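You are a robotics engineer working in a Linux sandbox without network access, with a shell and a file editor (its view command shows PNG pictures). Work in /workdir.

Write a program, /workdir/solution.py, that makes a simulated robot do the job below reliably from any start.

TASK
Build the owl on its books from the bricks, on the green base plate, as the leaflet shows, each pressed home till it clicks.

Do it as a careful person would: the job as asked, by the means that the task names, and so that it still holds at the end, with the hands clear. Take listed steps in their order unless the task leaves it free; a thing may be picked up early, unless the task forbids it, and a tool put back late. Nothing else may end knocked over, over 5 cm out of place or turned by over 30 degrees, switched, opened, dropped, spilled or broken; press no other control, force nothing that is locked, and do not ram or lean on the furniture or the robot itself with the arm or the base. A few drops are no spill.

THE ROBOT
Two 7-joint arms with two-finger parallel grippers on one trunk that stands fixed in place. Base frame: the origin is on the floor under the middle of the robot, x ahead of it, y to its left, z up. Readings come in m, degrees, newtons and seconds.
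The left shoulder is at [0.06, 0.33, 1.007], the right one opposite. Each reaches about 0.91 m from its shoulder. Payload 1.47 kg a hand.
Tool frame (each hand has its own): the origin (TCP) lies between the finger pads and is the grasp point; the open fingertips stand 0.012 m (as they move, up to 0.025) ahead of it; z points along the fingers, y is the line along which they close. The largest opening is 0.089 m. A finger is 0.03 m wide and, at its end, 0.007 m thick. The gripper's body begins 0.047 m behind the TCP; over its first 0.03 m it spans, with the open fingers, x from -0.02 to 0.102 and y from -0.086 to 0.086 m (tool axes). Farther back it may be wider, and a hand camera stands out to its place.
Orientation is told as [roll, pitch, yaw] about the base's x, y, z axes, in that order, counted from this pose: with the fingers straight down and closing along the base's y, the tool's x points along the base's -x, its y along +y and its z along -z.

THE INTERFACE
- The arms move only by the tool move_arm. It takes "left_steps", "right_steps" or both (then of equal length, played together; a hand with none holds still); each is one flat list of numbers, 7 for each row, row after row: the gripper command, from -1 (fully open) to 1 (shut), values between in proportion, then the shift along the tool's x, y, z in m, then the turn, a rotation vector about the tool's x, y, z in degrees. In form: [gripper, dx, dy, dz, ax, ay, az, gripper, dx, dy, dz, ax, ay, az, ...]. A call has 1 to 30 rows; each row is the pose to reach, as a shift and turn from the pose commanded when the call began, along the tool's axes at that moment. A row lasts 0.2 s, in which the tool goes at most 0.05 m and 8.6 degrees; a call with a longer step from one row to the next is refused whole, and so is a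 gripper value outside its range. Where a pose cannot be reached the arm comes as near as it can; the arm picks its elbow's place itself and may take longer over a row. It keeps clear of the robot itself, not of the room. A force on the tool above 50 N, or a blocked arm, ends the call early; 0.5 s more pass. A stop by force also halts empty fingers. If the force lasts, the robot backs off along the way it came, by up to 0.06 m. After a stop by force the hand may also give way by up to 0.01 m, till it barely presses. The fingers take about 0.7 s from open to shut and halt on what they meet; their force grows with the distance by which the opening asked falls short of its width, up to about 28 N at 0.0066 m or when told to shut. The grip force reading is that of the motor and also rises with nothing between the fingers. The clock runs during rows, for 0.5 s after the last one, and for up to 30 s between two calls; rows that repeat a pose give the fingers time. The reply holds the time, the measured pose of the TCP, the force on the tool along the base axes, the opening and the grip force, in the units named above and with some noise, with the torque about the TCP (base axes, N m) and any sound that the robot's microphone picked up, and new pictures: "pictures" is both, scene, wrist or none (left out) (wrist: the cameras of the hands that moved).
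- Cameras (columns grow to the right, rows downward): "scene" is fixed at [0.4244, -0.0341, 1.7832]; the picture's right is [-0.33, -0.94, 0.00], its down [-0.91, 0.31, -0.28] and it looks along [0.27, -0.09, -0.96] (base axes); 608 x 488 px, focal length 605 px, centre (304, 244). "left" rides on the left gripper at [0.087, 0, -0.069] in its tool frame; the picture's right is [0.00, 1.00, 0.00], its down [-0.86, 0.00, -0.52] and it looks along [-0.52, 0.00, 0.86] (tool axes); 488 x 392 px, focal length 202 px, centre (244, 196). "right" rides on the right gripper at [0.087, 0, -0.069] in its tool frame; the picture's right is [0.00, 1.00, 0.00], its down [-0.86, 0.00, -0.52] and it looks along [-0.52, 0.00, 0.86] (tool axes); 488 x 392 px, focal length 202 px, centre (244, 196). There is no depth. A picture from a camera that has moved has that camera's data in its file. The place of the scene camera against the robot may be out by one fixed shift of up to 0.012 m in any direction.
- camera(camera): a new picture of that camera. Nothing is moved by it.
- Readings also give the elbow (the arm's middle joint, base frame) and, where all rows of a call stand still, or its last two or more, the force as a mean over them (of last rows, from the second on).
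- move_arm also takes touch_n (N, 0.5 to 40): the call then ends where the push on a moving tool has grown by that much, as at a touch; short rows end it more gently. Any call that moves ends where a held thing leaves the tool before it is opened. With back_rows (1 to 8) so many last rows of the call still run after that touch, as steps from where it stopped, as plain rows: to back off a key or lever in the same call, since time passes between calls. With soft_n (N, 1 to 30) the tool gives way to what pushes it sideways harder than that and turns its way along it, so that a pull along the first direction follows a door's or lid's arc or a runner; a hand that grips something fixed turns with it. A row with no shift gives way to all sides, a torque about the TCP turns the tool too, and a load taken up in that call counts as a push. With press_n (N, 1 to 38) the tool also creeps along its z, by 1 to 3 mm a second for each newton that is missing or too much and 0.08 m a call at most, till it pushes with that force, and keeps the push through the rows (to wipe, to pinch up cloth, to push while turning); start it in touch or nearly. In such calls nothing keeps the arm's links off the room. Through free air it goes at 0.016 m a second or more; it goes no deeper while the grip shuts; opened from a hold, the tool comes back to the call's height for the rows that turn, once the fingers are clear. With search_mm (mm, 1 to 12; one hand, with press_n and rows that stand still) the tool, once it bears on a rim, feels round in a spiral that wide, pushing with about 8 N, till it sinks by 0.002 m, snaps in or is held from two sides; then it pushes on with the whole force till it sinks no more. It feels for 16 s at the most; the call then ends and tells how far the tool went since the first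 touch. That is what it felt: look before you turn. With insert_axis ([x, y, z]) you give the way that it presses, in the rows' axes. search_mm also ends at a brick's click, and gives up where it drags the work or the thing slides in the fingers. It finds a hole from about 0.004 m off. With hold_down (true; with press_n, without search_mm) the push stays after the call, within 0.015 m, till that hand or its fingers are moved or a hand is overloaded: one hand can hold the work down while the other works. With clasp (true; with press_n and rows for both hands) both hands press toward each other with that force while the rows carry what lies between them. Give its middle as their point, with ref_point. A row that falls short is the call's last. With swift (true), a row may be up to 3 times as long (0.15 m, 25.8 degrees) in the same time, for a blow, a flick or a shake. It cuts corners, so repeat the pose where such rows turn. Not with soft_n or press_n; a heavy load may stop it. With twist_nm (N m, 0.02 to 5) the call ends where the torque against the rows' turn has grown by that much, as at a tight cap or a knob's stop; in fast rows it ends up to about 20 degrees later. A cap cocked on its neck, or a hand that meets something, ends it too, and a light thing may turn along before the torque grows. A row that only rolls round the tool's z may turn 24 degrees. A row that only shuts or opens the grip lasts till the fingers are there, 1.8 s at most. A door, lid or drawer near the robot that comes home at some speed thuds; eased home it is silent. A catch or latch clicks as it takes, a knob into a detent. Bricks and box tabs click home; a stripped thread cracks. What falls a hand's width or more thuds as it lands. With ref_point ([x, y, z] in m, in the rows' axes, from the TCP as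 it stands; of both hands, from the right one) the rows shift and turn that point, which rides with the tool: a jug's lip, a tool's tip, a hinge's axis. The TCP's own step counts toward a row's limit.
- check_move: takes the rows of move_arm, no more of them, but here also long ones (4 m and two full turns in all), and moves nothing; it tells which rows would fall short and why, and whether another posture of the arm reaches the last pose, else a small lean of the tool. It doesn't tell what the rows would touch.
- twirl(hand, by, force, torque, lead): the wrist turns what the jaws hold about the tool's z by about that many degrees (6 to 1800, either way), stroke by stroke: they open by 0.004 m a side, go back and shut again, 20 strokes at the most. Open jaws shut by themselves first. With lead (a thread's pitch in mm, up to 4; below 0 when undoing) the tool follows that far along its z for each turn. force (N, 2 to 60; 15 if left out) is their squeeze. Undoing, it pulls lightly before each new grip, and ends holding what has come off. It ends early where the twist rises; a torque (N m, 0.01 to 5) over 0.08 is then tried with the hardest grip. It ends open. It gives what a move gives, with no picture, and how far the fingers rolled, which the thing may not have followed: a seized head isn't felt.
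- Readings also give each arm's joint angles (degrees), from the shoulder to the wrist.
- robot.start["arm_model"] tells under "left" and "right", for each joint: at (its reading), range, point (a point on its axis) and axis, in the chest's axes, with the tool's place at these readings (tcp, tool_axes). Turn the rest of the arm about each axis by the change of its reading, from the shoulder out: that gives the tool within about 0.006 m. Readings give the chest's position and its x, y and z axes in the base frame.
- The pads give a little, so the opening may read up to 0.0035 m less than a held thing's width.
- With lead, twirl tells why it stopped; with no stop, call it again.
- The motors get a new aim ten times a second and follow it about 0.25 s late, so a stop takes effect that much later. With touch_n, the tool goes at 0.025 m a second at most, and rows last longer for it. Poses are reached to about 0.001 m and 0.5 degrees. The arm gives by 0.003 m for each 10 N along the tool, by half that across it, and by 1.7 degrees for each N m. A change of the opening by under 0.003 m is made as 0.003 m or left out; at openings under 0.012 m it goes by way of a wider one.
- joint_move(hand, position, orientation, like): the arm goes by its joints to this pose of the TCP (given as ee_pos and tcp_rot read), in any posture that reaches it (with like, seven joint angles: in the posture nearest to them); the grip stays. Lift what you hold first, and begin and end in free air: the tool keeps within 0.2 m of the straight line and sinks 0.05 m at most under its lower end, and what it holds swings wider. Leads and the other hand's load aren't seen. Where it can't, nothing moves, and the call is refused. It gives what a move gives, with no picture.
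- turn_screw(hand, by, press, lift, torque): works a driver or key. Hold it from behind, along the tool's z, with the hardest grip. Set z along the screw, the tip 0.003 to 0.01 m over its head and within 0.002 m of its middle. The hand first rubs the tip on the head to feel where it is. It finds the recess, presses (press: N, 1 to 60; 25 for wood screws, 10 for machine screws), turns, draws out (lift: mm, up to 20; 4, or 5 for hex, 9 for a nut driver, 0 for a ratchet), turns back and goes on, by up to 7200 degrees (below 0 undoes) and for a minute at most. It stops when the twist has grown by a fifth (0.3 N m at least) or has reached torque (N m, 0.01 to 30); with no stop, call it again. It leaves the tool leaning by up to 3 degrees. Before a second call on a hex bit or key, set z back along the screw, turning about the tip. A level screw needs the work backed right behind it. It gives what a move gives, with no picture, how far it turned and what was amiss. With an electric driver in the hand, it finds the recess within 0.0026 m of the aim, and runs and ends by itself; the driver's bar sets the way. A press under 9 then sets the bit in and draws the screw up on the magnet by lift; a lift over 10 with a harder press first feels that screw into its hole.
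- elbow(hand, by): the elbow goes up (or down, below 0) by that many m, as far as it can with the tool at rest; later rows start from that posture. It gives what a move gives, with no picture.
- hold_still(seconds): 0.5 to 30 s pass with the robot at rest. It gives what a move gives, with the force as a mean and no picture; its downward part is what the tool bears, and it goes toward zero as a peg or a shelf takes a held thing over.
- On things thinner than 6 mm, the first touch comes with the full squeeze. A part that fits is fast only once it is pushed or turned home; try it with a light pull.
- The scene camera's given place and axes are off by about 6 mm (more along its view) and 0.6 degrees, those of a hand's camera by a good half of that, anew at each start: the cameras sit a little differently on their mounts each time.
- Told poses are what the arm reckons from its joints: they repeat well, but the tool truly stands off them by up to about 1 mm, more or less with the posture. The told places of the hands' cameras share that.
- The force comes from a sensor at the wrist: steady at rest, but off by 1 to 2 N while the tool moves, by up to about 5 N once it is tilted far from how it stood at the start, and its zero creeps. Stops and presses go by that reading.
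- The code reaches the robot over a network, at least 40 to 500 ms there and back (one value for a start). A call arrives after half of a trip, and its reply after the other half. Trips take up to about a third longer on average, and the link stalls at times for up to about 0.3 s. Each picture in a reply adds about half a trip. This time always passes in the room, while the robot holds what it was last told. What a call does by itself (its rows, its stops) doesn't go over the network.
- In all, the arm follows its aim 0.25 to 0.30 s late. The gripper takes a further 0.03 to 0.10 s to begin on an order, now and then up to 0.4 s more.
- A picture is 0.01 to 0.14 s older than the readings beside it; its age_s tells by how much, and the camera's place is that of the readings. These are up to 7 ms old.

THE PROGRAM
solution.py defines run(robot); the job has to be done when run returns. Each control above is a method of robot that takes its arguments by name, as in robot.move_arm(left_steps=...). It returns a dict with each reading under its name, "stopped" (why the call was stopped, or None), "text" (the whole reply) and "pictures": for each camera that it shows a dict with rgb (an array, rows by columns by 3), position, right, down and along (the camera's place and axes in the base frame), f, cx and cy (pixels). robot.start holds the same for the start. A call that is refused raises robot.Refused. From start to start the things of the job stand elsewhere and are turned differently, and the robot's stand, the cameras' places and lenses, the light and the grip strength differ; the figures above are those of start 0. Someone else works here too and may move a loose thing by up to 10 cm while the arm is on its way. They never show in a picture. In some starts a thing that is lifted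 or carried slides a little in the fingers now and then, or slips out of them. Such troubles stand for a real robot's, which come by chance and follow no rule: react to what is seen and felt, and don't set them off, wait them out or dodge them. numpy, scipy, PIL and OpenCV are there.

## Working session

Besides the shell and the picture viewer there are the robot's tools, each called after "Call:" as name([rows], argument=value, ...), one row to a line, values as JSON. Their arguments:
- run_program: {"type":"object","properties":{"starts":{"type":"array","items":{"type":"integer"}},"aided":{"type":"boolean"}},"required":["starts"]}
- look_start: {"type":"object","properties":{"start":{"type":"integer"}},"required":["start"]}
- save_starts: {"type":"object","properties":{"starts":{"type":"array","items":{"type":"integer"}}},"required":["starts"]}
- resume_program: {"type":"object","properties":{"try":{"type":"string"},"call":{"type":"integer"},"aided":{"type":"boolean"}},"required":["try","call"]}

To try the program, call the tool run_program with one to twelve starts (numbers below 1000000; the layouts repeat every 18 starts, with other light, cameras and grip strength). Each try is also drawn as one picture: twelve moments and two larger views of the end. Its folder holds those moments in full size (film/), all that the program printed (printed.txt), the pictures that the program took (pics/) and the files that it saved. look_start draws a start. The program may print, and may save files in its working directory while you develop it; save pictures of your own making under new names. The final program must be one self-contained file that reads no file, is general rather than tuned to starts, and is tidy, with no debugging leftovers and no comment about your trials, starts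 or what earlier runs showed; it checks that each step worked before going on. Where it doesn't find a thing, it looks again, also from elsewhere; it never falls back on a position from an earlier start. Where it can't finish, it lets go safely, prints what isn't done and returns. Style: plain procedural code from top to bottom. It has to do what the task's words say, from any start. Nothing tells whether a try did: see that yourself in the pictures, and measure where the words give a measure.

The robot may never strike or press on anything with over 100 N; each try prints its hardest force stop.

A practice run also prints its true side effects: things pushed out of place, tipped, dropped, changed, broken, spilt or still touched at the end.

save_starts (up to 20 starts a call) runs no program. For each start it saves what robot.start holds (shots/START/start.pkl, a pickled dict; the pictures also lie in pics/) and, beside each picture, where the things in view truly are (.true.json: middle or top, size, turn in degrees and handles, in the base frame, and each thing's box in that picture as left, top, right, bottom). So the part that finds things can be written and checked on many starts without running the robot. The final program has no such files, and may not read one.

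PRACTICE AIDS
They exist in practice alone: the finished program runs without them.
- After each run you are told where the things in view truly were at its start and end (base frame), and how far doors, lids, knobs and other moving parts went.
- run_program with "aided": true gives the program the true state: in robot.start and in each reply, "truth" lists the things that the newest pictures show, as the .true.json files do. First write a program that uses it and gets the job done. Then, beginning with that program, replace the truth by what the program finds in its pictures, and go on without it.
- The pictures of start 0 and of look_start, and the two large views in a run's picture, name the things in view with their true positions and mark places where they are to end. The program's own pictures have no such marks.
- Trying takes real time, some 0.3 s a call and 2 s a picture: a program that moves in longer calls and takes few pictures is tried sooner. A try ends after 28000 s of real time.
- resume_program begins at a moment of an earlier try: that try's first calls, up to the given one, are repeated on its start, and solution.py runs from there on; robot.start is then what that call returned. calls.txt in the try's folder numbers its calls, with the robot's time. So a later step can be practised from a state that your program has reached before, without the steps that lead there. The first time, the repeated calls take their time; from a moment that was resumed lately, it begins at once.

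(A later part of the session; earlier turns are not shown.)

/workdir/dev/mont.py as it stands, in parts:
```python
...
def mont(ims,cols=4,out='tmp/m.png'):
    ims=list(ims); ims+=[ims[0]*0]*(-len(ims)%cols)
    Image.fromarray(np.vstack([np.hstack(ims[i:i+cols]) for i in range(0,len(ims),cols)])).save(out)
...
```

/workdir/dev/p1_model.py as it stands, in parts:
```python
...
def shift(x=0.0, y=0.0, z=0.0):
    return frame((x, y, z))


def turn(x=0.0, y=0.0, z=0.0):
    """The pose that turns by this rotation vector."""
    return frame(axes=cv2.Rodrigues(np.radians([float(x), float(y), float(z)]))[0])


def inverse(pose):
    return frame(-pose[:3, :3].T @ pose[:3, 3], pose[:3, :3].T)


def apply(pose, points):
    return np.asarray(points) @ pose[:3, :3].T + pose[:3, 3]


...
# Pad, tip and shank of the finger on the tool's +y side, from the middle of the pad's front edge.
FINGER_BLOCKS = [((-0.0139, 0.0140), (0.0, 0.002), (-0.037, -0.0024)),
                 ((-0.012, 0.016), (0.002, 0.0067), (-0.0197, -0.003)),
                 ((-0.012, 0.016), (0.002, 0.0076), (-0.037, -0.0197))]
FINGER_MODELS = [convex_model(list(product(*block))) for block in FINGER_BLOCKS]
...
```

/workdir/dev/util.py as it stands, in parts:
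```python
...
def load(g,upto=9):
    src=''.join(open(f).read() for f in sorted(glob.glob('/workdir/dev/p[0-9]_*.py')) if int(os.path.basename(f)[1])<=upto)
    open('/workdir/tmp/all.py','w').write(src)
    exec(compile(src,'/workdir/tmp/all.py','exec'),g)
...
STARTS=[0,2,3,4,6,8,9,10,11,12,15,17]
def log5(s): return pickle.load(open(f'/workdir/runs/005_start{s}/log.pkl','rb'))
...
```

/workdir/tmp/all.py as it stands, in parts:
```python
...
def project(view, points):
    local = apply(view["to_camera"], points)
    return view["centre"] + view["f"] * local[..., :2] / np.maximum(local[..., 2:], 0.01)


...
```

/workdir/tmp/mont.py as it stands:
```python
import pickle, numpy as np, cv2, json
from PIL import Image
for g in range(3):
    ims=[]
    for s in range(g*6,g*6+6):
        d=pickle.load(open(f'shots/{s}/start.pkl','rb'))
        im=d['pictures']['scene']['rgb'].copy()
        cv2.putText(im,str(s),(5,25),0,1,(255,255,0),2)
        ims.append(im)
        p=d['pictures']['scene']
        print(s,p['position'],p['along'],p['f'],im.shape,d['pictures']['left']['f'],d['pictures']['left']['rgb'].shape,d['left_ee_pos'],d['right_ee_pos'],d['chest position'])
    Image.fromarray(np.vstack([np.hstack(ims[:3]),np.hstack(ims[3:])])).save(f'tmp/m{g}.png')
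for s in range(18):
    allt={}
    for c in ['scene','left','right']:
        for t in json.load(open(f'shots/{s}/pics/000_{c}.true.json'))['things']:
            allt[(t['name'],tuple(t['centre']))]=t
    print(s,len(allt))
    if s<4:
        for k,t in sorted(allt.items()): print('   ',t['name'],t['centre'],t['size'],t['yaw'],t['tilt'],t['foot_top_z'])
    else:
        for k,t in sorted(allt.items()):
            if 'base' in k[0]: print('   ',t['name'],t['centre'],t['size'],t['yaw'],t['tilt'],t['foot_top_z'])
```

```bash
cd /workdir && cat dev/p2_fit.py dev/util.py dev/mont.py
```

```text
# ---------------------------------------------------------------- drawing models and fitting them

def make_view(picture, correction=np.eye(4)):
    camera = frame(picture["position"], np.column_stack([picture["right"], picture["down"], picture["along"]]))
    camera = camera @ correction
    rgb = picture["rgb"].astype(np.float32)
    return {"rgb": rgb, "tones": 255 * ((rgb + 8) / 263) ** 0.7, "camera": camera, "to_camera": inverse(camera),
            "f": picture["f"], "centre": np.array([picture["cx"], picture["cy"]]) - 0.5,
            "clear": np.ones(rgb.shape[:2], np.uint8)}


def project(view, points):
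    local = apply(view["to_camera"], points)
    return view["centre"] + view["f"] * local[..., :2] / np.maximum(local[..., 2:], 0.01)


def on_level(view, pixels, z):
    """Where the rays through these pixels meet the level z."""
    slant = (np.asarray(pixels, float) - view["centre"]) / view["f"]
    rays = np.concatenate([slant, np.ones_like(slant[..., :1])], axis=-1) @ view["camera"][:3, :3].T
    eye = view["camera"][:3, 3]
    return eye + rays * (z - eye[2]) / np.minimum(rays[..., 2:], -0.02)


def window(view, items, margin):
    """The part of the picture (left, top, right, bottom) around these (model, pose) items."""
    pixels = np.vstack([project(view, apply(pose, model["outline"])) for model, pose in items])
    size = np.array(view["clear"].shape[::-1])
    low = np.clip(np.floor(pixels.min(axis=0)) - margin, 0, size - 4).astype(int)
    high = np.clip(np.ceil(pixels.max(axis=0)) + margin + 1, low + 4, size).astype(int)
    return (*low, *high)


def crop(image, box):
    return image[box[1]:box[3], box[0]:box[2]]


def stud_patches(studs, eye):
    """What an eye sees of each stud: three strips of its wall, its top, its bore and the bore's floor."""
    sight = eye - studs
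    toward = np.arctan2(sight[:, 1], sight[:, 0])[:, None]

    def arc(radius, angles, z):
        angles = toward + angles
        return studs[:, None] + np.stack([radius * np.cos(angles), radius * np.sin(angles), 0 * angles + z], axis=-1)

    patches = []
    for start in (-3, -1, 1):
        angles = (start + np.linspace(0, 2, 4)) * np.pi / 6
        patches.append(np.hstack([arc(STUD_RADIUS, angles, 0), arc(STUD_RADIUS, angles[::-1], STUD_HEIGHT)]))
    circle = np.arange(18) * np.pi / 9
    patches += [arc(STUD_RADIUS, circle, STUD_HEIGHT), arc(BORE_RADIUS, circle, STUD_HEIGHT)]
    slant = STUD_HEIGHT * np.hypot(sight[:, 0], sight[:, 1]) / np.maximum(sight[:, 2], 1e-4)
    lens = np.arccos(np.minimum(slant / (2 * BORE_RADIUS), 1))[:, None] * np.linspace(-1, 1, 7)
    patches.append(np.hstack([arc(BORE_RADIUS, lens, STUD_HEIGHT), arc(BORE_RADIUS, np.pi + lens, 0)]))
    return patches


def draw(view, items, box, zoom):
    """Draws the items, later ones in front, with a number for each patch of surface and 0 for the background."""
    canvas = np.zeros(((box[3] - box[1]) * zoom, (box[2] - box[0]) * zoom), np.int32)
    first = 1
    for model, pose in items:
        def to_canvas(points):
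            return np.rint(((project(view, apply(pose, points)) - box[:2] + 0.5) * zoom - 0.5) * 16).astype(np.int32)

        eye = apply(inverse(pose), view["camera"][:3, 3])
        corners = to_canvas(model["points"])
        facing = np.flatnonzero(model["planes"] @ np.append(eye, 1) > 0)
        polygons = [([corners[model["faces"][face]]], first + face) for face in facing]
        if len(model["studs"]):
            patches = [to_canvas(patch) for patch in stud_patches(model["studs"], eye)]
            studs = [(list(patch[model["groups"] == group]), first + len(model["faces"]) + 6 * group + number)
                     for number, patch in enumerate(patches) for group in range(model["groups"].max() + 1)]
            polygons = polygons + studs if eye[2] > model["studs"][0, 2] else studs + polygons
        for shapes, label in polygons:
            cv2.fillPoly(canvas, shapes, int(label), shift=4)
        first += len(model["shades"])
    return canvas


def paint(canvas, colours, zoom):
    return cv2.resize(np.take(colours, canvas, axis=0), None, fx=1 / zoom, fy=1 / zoom, interpolation=cv2.INTER_AREA)


def gradient_operator(rows, columns):
    """The sparse matrix that gives a flattened picture's smoothed slopes, across and then down."""
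    def band(size, weights):
        return sparse.diags(weights, [0, 1, 2], shape=(size - 2, size), dtype=np.float32)

    smooth, slope = [0.25, 0.5, 0.25], [-0.5, 0.0, 0.5]
    return sparse.vstack([sparse.kron(band(rows, smooth), band(columns, slope), "csr"),
                          sparse.kron(band(rows, slope), band(columns, smooth), "csr")], "csr")


def grown(mask, pixels):
    return cv2.dilate(mask.astype(np.uint8), np.ones((2 * pixels + 1, 2 * pixels + 1), np.uint8)) > 0


def filled_in(image, known, reach):
    """The image with its unknown pixels replaced by the known ones around them."""
    weight = known.astype(np.float32)[..., None] + 1e-5
    blend = cv2.GaussianBlur(image * weight, (0, 0), reach) / cv2.GaussianBlur(weight, (0, 0), reach)[..., None]
    return np.where(known[..., None], image, blend)


def refine(view, build, start, steps, spreads, rounds=6, zoom=4, clear=None):
    """Adjusts the numbers from which build() makes its items till their drawing matches the picture.

    Every patch gets the colour that suits it best, so light and glare don't matter. steps are changes that move
    the drawing by about half a pixel; spreads tell how far from zero each number is likely to be.
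    Returns the numbers and the share of the picture's edges there that the drawing explains.
    """
    values, steps, spreads = (np.array(numbers, float) for numbers in (start, steps, spreads))
    box = window(view, build(values), 8)
    image = crop(view["tones"], box)
    usable = ~grown(crop(view["clear"] if clear is None else clear, box) == 0, 1)
    rows, columns = usable.shape
    operator = gradient_operator(rows, columns)
    pixel = (np.arange(rows * zoom)[:, None] // zoom * columns + np.arange(columns * zoom) // zoom).ravel()
    explained = 0.0
    for _ in range(rounds):
        items = build(values)
        count = 1 + sum(len(model["shades"]) for model, _ in items)
        canvas = draw(view, items, box, zoom).ravel()
        drawn = np.flatnonzero(canvas)
        cover = sparse.csr_matrix((np.full(len(drawn), 1 / zoom ** 2, np.float32), (pixel[drawn], canvas[drawn])),
                                  shape=(rows * columns, count))
        body = np.asarray(cover.sum(axis=1), np.float32).reshape(rows, columns, 1)
        band = (grown(body[..., 0] > 0, 2) & usable)[1:-1, 1:-1].ravel()
        if band.sum() < 30:
            return values, 0.0
        slopes = operator[np.flatnonzero(np.tile(band, 2))]
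        background = filled_in(image, ~grown(body[..., 0] > 0, 2), 2.0)
        background = cv2.GaussianBlur(background, (0, 0), 1.0)
        target = slopes @ (image - (1 - body) * background).reshape(-1, 3)
        design = slopes @ cover
        mean = (cover.T @ image.reshape(-1, 3) + 0.01 * image.mean()) / (np.asarray(cover.sum(axis=0)).T + 0.01)
        weights = np.ones(len(target), np.float32)
        for _ in range(3):
            weighted = sparse.diags(weights) @ design
            gram = np.linalg.inv((design.T @ weighted).toarray() + 0.03 * np.eye(count))
            colours = (gram @ (weighted.T @ target + 0.03 * mean)).astype(np.float32)
            rest = target - design @ colours
            squares = (rest ** 2).sum(axis=1)
            noise = max(np.percentile(squares, 75), 3.0)
            used, weights = weights, 1 / (1 + squares / (12 * noise))
        explained = 1 - np.sqrt(squares).sum() / np.linalg.norm(slopes @ image.reshape(-1, 3), axis=1).sum()
        palette = np.column_stack([colours, np.zeros(count)]).astype(np.float32)
        palette[0] = (0, 0, 0, 1)
        effects = []
        for change in np.diag(steps):
            after, before = (paint(draw(view, build(values + sign * change), box, zoom), palette, zoom)
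                             for sign in (1, -1))
            effect = (after - before) / 2
            effect = slopes @ (effect[..., :3] + effect[..., 3:] * background).reshape(-1, 3)
            effects.append((effect - design @ (gram @ (weighted.T @ effect))).ravel())
        effects = np.array(effects)
        trusted = effects * np.repeat(used, 3) / (8 * noise)
        move = np.linalg.solve(trusted @ effects.T + np.diag((steps / spreads) ** 2),
                               trusted @ rest.ravel() - values * steps / spreads ** 2)
        values += steps * move / max(1.0, np.abs(move).max() / 4)
        if np.abs(move).max() < 0.1:
            break
    return values, explained


def edge_field(image, faint):
    """The direction of the edge at each pixel as a doubled angle, so that its sign and strength don't count."""
    across, down = (np.atleast_3d(cv2.Sobel(image, cv2.CV_32F, *order, scale=1 / 8)) for order in ((1, 0), (0, 1)))
    xx, yy, xy = (across ** 2).mean(axis=2), (down ** 2).mean(axis=2), (across * down).mean(axis=2)
    return np.dstack([xx - yy, 2 * xy]) / (xx + yy + faint ** 2)[..., None]


def sketch(view, items, box):
    """The items' edge field and silhouette."""
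    shades = [255] + [shade for model, _ in items for shade in model["shades"]]
    palette = np.column_stack([shades, np.arange(len(shades)) > 0]).astype(np.float32)
    picture = paint(draw(view, items, box, 3), palette, 3)
    return edge_field(np.ascontiguousarray(picture[..., 0]), 18.0), picture[..., 1]


def slide(field, pattern, box, reach):
    """Slides a pattern over a field around box; returns the best sum of products and its shift in pixels."""
    wide = (box[0] - reach, box[1] - reach, box[2] + reach, box[3] + reach)
    inner = (max(wide[0], 0), max(wide[1], 0), min(wide[2], field.shape[1]), min(wide[3], field.shape[0]))
    area = cv2.copyMakeBorder(crop(field, inner), inner[1] - wide[1], wide[3] - inner[3],
                              inner[0] - wide[0], wide[2] - inner[2], cv2.BORDER_CONSTANT)
    _, best, _, place = cv2.minMaxLoc(cv2.matchTemplate(area, pattern, cv2.TM_CCORR))
    return best, np.array(place) - reach
import pickle, glob, numpy as np, cv2, time, sys, os
sys.path.insert(0,'/workdir/dev')
from mont import mont
def load(g,upto=9):
    src=''.join(open(f).read() for f in sorted(glob.glob('/workdir/dev/p[0-9]_*.py')) if int(os.path.basename(f)[1])<=upto)
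    open('/workdir/tmp/all.py','w').write(src)
    exec(compile(src,'/workdir/tmp/all.py','exec'),g)
def overlay(g,view,items,box=None,size=480,gamma=0.7):
    box=box or g['window'](view,items,10)
    z=max(1,size//max(box[2]-box[0],box[3]-box[1]))
    im=cv2.resize(g['crop'](view['rgb'],box),None,fx=z,fy=z,interpolation=cv2.INTER_CUBIC).clip(0,255)
    im=(255*(im/255)**gamma).astype('u1')
    c=g['draw'](view,items,box,z)
    e=(c!=np.roll(c,1,0))|(c!=np.roll(c,1,1))
    im[e]=(im[e]*0.45+np.array([0,255,255])*0.55).astype('u1')
    out=np.zeros((size,size,3),'u1'); im=im[:size,:size]; out[:im.shape[0],:im.shape[1]]=im
    return out
STARTS=[0,2,3,4,6,8,9,10,11,12,15,17]
def log5(s): return pickle.load(open(f'/workdir/runs/005_start{s}/log.pkl','rb'))
np.set_printoptions(precision=2,suppress=True,linewidth=160)
import pickle, numpy as np, cv2, sys
from PIL import Image
def mont(ims,cols=4,out='tmp/m.png'):
    ims=list(ims); ims+=[ims[0]*0]*(-len(ims)%cols)
    Image.fromarray(np.vstack([np.hstack(ims[i:i+cols]) for i in range(0,len(ims),cols)])).save(out)
if __name__=='__main__':
    L=pickle.load(open(sys.argv[1]+'/log.pkl','rb'))
    idx=[int(a) for a in sys.argv[2:]] or range(len(L))
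    ims=[]
    for i in idx:
        im=L[i]['pic']['rgb'].copy(); cv2.putText(im,f"{i} {L[i]['tag']}",(5,15),0,.5,(255,0,255),1); ims.append(im)
    mont(ims)
```

```bash
cd /workdir && cat dev/collect.py tmp/c.py
```

```text
import numpy as np, pickle, cv2, time
from scipy.spatial.transform import Rotation
SHOULDER={'left':np.array([.06,.33,1.007]),'right':np.array([.06,-.33,1.007])}
CAM=np.array([0.087,0,-0.069])
def wrap(a,p=360): return (a+p/2)%p-p/2
def axes(h,t=0): return Rotation.from_euler('yz',[t,h+180],degrees=True).as_matrix()@np.diag([-1.,1,-1])
S={}
def pose(h):
    r=S['r']; return np.array(r[h+'_ee_pos']), Rotation.from_euler('xyz',r[h+'_tcp_rot'],degrees=True).as_matrix()@np.diag([-1.,1,-1])
def bearing(h,p,R):
    d=p-0.247*R[:,2]-SHOULDER[h]; return np.degrees(np.arctan2(d[1],d[0]))
def stretch(h,p,R):
    d=p-0.247*R[:,2]-SHOULDER[h]; a=d@R[:,2]
    return np.hypot(a,np.linalg.norm(d-a*R[:,2])-0.076)
def go(h,p,head,lean=0,w=0.0888,hold=2,step=0.045,**kw):
    p=np.array(p,float); p0,R0=pose(h)
    b0=bearing(h,p0,R0); rel=wrap(np.degrees(np.arctan2(R0[0,1],-R0[1,1]))-b0)
    j=S['r'][h+'_joint angles'][6]*(1 if h=='left' else -1)
    h0=b0+j+wrap(rel-j); l0=np.degrees(np.arcsin(R0[2,0]))
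    b1=bearing(h,p,axes(head,lean)); h1=b1+wrap(head-b1)
    n=int(max(1,np.ceil(np.linalg.norm(p-p0)/step),np.ceil(np.hypot(h1-h0,lean-l0)/7)))
    way=[(p0+(p-p0)*s,axes(h0+(h1-h0)*s,l0+(lean-l0)*s)) for s in np.arange(1,n+1)/n]
    for i in range(0,n,22):
        p0,R0=pose(h); part=way[i:i+22]; part+=part[-1:]*hold
        rows=[[1-2*w/0.0888,*(R0.T@(q-p0)),*Rotation.from_matrix(R0.T@R).as_rotvec(degrees=True)] for q,R in part]
        S['r']=S['robot'].move_arm(**{h+'_steps':np.ravel(rows).tolist()},**kw)
        if S['r']['stopped']: break
    q,R=pose(h)
    print(h,np.round(p,3),round(head),round(lean),'err',np.round((q-p)*1e3,1),np.round(Rotation.from_matrix(R@axes(head,lean).T).as_rotvec(degrees=True),1),'str %.3f rel %d'%(stretch(h,q,R),h1-b1),np.round(S['r'][h+'_joint angles']),S['r']['stopped'])
def snap(h,tag=''):
    r=S['robot'].camera(camera=h)
    S['log'].append(dict(tag=tag,hand=h,pic=r['pictures'][h],truth=r.get('truth'),read={k:v for k,v in S['r'].items() if k not in('pictures','truth')}))
def look(h,P,dist,rel=0,leans=(14,20,26,32,38,44),ray=17,tag=''):
    for lean in leans:
        d=P-SHOULDER[h]; head=np.degrees(np.arctan2(d[1],d[0]))+rel
        R=axes(head,lean); a=np.radians(31-ray)
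        p=P-R@(CAM+dist*np.array([-np.sin(a),0,np.cos(a)]))
        if stretch(h,p,R)<0.635:
            go(h,p,head,lean); snap(h,tag); return
def run(robot):
    S.update(robot=robot,r=robot.start,log=[]); t0=time.time()
    T=robot.start['truth']; B=np.array([t for t in T if 'base' in t['name']][0]['centre'])
    try:
        for h,s in(('left',1),('right',-1)):
            go(h,[0.3,s*0.6,1.08],s*50)
        snap('scene','scene')
        for h,s in(('left',1),('right',-1)):
            for dx,dy in((-.09,.38),(.07,.38),(.07,.17),(-.09,.17)):
                look(h,B+[dx,s*dy,0],0.28,tag='survey')
            for rel in(-50,0,50): look(h,B,0.18,rel,(0,7,14,20,26,32),ray=5,tag='base')
            mine=[t for t in T if (t['centre'][1]-B[1])*s>0.05 and ('white' in t['name'] or 'slope' in t['name'] or 'brown two-by-two b' in t['name'] and 'plate' in t['name'] or 'one-by' in t['name'])]
            for t in mine[:3]: look(h,np.array(t['centre']),0.16,0,(0,7,14,20,26,32),ray=0,tag=t['name'])
            go(h,[0.3,s*0.6,1.08],s*50)
    finally: pickle.dump(S['log'],open('log.pkl','wb'))
    print(time.time()-t0)
import sys; sys.path.insert(0,'dev')
from util import *
load(globals())
def d6(x): return shift(*x[:3]*MM)@turn(*x[3:6])
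def toolof(r,h): return frame(r[h+'_ee_pos'],Rotation.from_euler('xyz',r[h+'_tcp_rot'],degrees=True).as_matrix()@POINTING_DOWN)
cal=pickle.load(open('tmp/cal.pkl','rb')); ims=[]; D={h:[] for h in HANDS}
for s in STARTS:
  L=log5(s)
  for h in HANDS:
    xs=[]
    for l in [l for l in L if l['hand']==h and l['tag']=='base'][:2]:
        v=make_view(l['pic']); tool=toolof(l['read'],h); v['clear'][300:]=0
        def build(x): return finger_items(v['camera']@inverse(d6(np.array(x)))@v['to_camera']@tool,.0888)
        F=edge_field(v['tones'],15)*v['clear'][...,None]; best=[]
        for dz in np.arange(-10,10.1,1.):
            it=build([0,0,dz,0,0,0]); box=window(v,it,3); _,sil=sketch(v,it,box)
            sc,sh=slide(F,edge_field(sil,.1),box,22); best.append((sc,*(-sh*(110-dz)/v['f']),dz))
        x,ex=refine(v,build,[*max(best)[1:],0,0,0],[.3,.3,.4,.15,.15,.3],[4,4,4,.3,.3,.35],rounds=15)
        xs.append(x)
        if s in(12,17) and len(xs)==1: ims.append(overlay(globals(),v,build(x),(90,215,400,315),size=960,gamma=.5)[:300])
    T=np.array([0,.03,.125])
    d=np.r_[(apply(d6(xs[0]),T)-apply(d6(cal[s,h]),T))*1e3,xs[0][3:]-cal[s,h][3:]]; D[h].append(d)
    if s>9: print(s,h,d,(apply(d6(xs[0]),T)-apply(d6(xs[-1]),T))*1e3,xs[0][3:]-xs[-1][3:],round(ex,2))
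for h in HANDS: print(h,np.median(D[h],0),np.std(D[h],0))
mont(ims,2)
```

```bash
cd /workdir && python - <<'E'
s=open('dev/p1_model.py').read()
s=s.replace("""FINGER_BLOCKS = [((-0.0139, 0.0140), (0.0, 0.002), (-0.037, -0.0024)),
                 ((-0.012, 0.016), (0.002, 0.0067), (-0.0197, -0.003)),
                 ((-0.012, 0.016), (0.002, 0.0076), (-0.037, -0.0197))]""","""FINGER_BLOCKS = [((-0.014, 0.014), (0.0, 0.002), (-0.037, -0.0024)),
                 ((-0.016, 0.016), (0.002, 0.0067), (-0.0197, -0.003)),
                 ((-0.016, 0.016), (0.002, 0.0076), (-0.037, -0.0197))]""")
open('dev/p1_model.py','w').write(s)
E
python tmp/c.py
```

```text
10 left [-0.11 -0.03  0.69  0.01  0.51 -0.12] [ 0.1  -0.09  0.39] [-0.39 -0.16  0.21] 0.44
10 right [ 0.51  0.15  0.34 -0.31  0.45 -0.34] [ 0.29  0.04 -0.18] [-0.48  0.93 -0.28] 0.51
11 left [-0.31  0.12  0.73  0.53  0.1   0.16] [ 0.15 -0.19  0.37] [ 0.38 -0.11  0.15] 0.52
11 right [-0.06 -0.1  -0.11  1.21 -0.6   0.23] [-0.22  0.   -0.18] [ 0.17 -0.18  0.11] 0.44
12 left [-0.2  -0.2   1.19  0.4  -0.27  0.42] [-0.14  0.42  0.11] [ 0.34 -0.22  0.07] 0.41
12 right [ 0.02  0.1  -0.17  1.04  0.01  0.02] [0.01 0.42 0.42] [-0.3   0.01 -0.4 ] 0.27
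15 left [-0.16 -0.45  0.01  0.52 -0.18  0.12] [-0.26 -0.47 -0.07] [ 0.18 -0.23  0.08] 0.48
15 right [ 0.06 -0.22  0.51  0.26 -0.2  -0.06] [-0.23 -0.62  0.62] [ 0.46  0.21 -0.01] 0.5
17 left [ 0.05 -0.09  0.57  0.7  -0.19  0.73] [ 0.27 -0.16  0.15] [ 0.25 -0.24  0.08] 0.45
17 right [ 0.27 -0.01  0.05  0.33 -0.38  0.26] [-0.06 -0.33  0.01] [ 0.42 -0.3   0.11] 0.4
left [-0.13  0.02 -0.07  0.39 -0.03  0.14] [0.21 0.31 0.6  0.46 0.24 0.29]
right [0.01 0.12 0.1  0.55 0.   0.05] [0.31 0.3  0.44 0.46 0.44 0.3 ]
```

View /workdir/tmp/m.png

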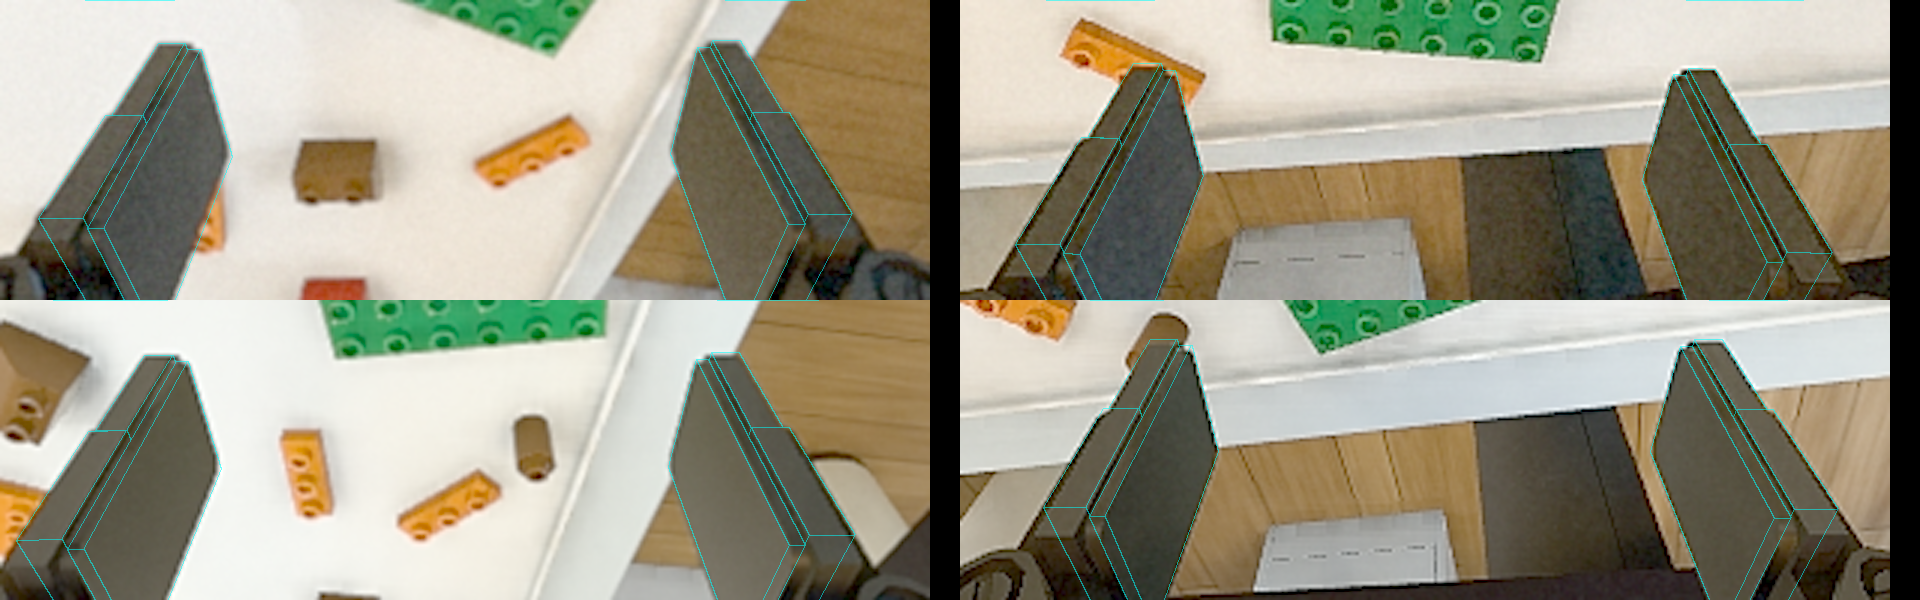

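```bash
cd /workdir && cat > tmp/a.py <<'E'
import sys; sys.path.insert(0,'dev')
from util import *
load(globals())
ims=[]
for s in (2,3,10):
    L=log5(s)
    S=[l for l in L if l['tag']=='survey']
    ims+=[S[i]['pic']['rgb'] for i in (1,2,6,5)]
mont(ims,4)
print([ (t['name'],t['centre']) for t in L[0]['truth']][:3], L[0]['truth'][0].keys())
E
python tmp/a.py
```

```text
[('green base plate', [0.631, 0.105, 0.76]), ('blue two-by-three brick', [0.622, -0.108, 0.766]), ('blue two-by-three brick', [0.831, -0.202, 0.766])] dict_keys(['name', 'centre', 'size', 'yaw', 'tilt', 'foot_top_z'])
```

View /workdir/tmp/m.png

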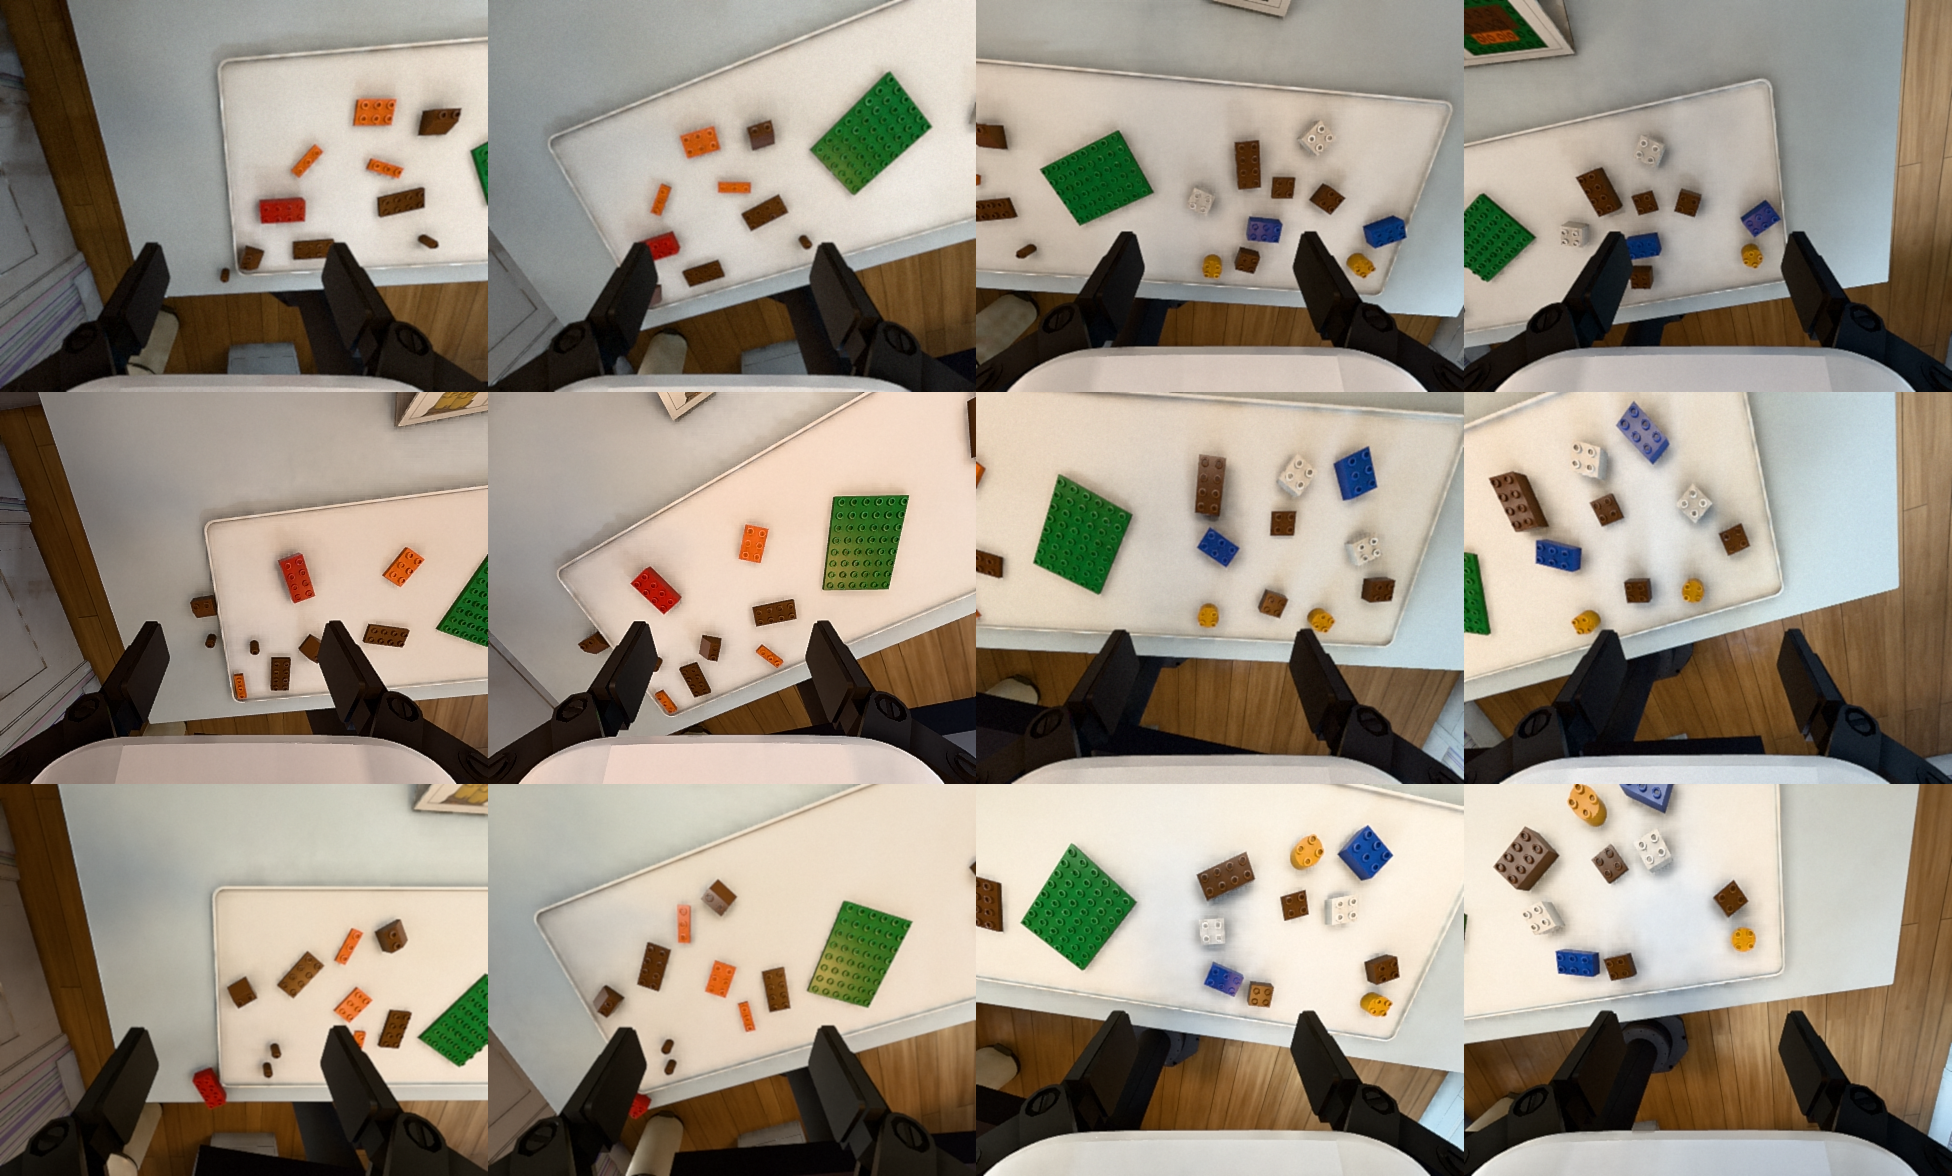

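```bash
cd /workdir && cat >> dev/util.py <<'E'
def calview(g,s,l):
    cal=pickle.load(open('/workdir/tmp/cal.pkl','rb'))
    if l['hand']=='scene': return g['make_view'](l['pic'])
    x=cal[s,l['hand']]
    return g['make_view'](l['pic'],g['shift'](*x[:3]*1e-3)@g['turn'](*x[3:6]))
def toolof(g,r,h): return g['frame'](r[h+'_ee_pos'],g['Rotation'].from_euler('xyz',r[h+'_tcp_rot'],degrees=True).as_matrix()@g['POINTING_DOWN'])
E
cat > tmp/a.py <<'E'
import sys; sys.path.insert(0,'dev')
from util import *
from scipy.optimize import minimize
from scipy.ndimage import map_coordinates
load(globals())
def sample(v,P):
    px=project(v,P); ok=(px[...,0]>1)&(px[...,0]<v['clear'].shape[1]-2)&(px[...,1]>1)&(px[...,1]<(v['clear'].shape[0]-2))
    if v['f']<300: ok&=(px[...,1]<225)|((abs(px[...,0]-244)<55)&(px[...,1]<330))
    return map_coordinates(v['grey'],[px[...,1],px[...,0]],order=1,mode='nearest'),ok
out={};ims=[]
for s in STARTS:
    L=log5(s); B=L[0]['truth'][0]; z=B['foot_top_z'][0]
    V=[calview(globals(),s,l) for l in L]
    for v in V: v['grey']=v['tones'].mean(2)
    def prof(T,side,offs,views,h=.004):
        a,b=.4425,.16
        t=np.linspace(-.85,.85,60)[:,None]
        P=np.stack(np.broadcast_arrays(*((side[0]*(b+offs),t*a) if side[0] else (t*b,side[1]*(a+offs))),h),-1)
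        num=0;den=0
        for v in views:
            g,ok=sample(v,apply(T,P)); d=np.diff(g,axis=1); ok=ok[:,1:]&ok[:,:-1]
            num=num+(d**2/(d**2+4**2)*ok).sum(0); den=den+ok.sum(0)
        return num/(den+10)
    offs=np.arange(-.06,.0601,.001)
    W=[v for v,l in zip(V,L) if l['tag']=='survey']
    best=max((prof(shift(*B['centre'][:2],z)@turn(z=y),(1,0),offs,W).max(),y) for y in np.arange(-18,18,.25))
    T=shift(*B['centre'][:2],z)@turn(z=best[1]); r=[]
    for side in((1,0),(-1,0),(0,1),(0,-1)):
        p=prof(T,side,offs,W); p=np.convolve(p,np.ones(5)/5,'same')
        if side==(-1,0): p[offs[1:]+r[0]/1e3>.015]=0
        r.append(1e3*(offs[p.argmax()]+.0005))
    T=T@shift((r[0]-r[1])/2e3,(r[2]-r[3])/2e3); out[s]=T
    print(s,B['centre'],best[1],np.round(r,1),'size',round(320+r[0]+r[1]),round(885+r[2]+r[3]), 'outer',[(t['name'][:9],np.round(apply(inverse(T),t['centre'])[:2]*1e3).astype(int).tolist()) for t in L[0]['truth'] if (np.abs(apply(inverse(T),t['centre'])[:2])>[.135,.415]).any()])
pickle.dump(out,open('tmp/tray.pkl','wb'))
E
python tmp/a.py
```

```text
0 [0.718, -0.129, 0.754] -2.5 [-57.5  43.5  42.5 -50.5] size 306 877 outer [('brown two', [-31, -419])]
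2 [0.736, -0.137, 0.747] -2.5 [-21.5   9.5 -30.5  24.5] size 308 879 outer []
3 [0.571, 0.02, 0.75] 13.0 [  4.5 -18.5 -33.5  29.5] size 306 881 outer [('orange on', [-123, 421]), ('brown two', [29, 459])]
4 [0.681, 0.03, 0.756] 13.5 [-6.5 -7.5 -9.5  4.5] size 306 880 outer []
6 [0.655, -0.076, 0.758] -4.5 [ 31.5 -45.5 -22.5  17.5] size 306 880 outer [('orange on', [-19, 457])]
8 [0.738, -0.083, 0.756] -8.25 [-49.5  38.5 -18.5  16.5] size 309 883 outer [('orange on', [-115, 424])]
9 [0.604, 0.032, 0.747] 5.0 [ 57.5 -57.5   1.5  -8.5] size 320 878 outer []
10 [0.631, 0.105, 0.76] 13.0 [ 27.5 -43.5 -52.5  47.5] size 304 880 outer [('red two-b', [-157, 456])]
11 [0.647, 0.056, 0.75] 11.25 [ 38.5 -51.5  11.5 -17.5] size 307 879 outer []
12 [0.532, -0.024, 0.748] -9.0 [ 47.5 -57.5 -30.5  26.5] size 310 881 outer []
15 [0.512, 0.062, 0.758] 4.5 [ 23.5 -39.5 -57.5  57.5] size 304 885 outer [('orange on', [-136, 238]), ('brown two', [-100, -429])]
17 [0.491, 0.095, 0.743] -1.25 [ 51.5 -57.5 -39.5  32.5] size 314 878 outer [('blue two-', [136, -324]), ('brown two', [140, -224]), ('brown two', [-30, -417])]
```

```bash
cd /workdir && cat > tmp/b.py <<'E'
import sys; sys.path.insert(0,'dev')
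from util import *
load(globals())
TT=pickle.load(open('tmp/tray.pkl','rb')); ims=[]
for s,pt in ((3,[-123,421]),(8,[-115,424]),(15,[-136,238]),(6,[-19,457]),(17,[140,-224]),(15,[-100,-429]),(10,[-157,456]),(3,[29,459])):
    L=log5(s); P=apply(TT[s],np.r_[pt,0]*1e-3); best=None
    for l in L[1:]:
        v=calview(globals(),s,l); px=project(v,P); d=np.linalg.norm(P-v['camera'][:3,3])
        if 20<px[0]<468 and 20<px[1] and (px[1]<225 or abs(px[0]-244)<55 and px[1]<330) and (best is None or d<best[0]): best=(d,v,px)
    d,v,px=best; r=int(.06*202/d)
    im=cv2.getRectSubPix(v['rgb'],(2*r,2*r),tuple(map(float,px)))
    ims.append(cv2.resize(im,(400,400),interpolation=cv2.INTER_CUBIC).clip(0,255).astype('u1'))
mont(ims,4)
E
python tmp/b.py
```

```text
(no output)
```

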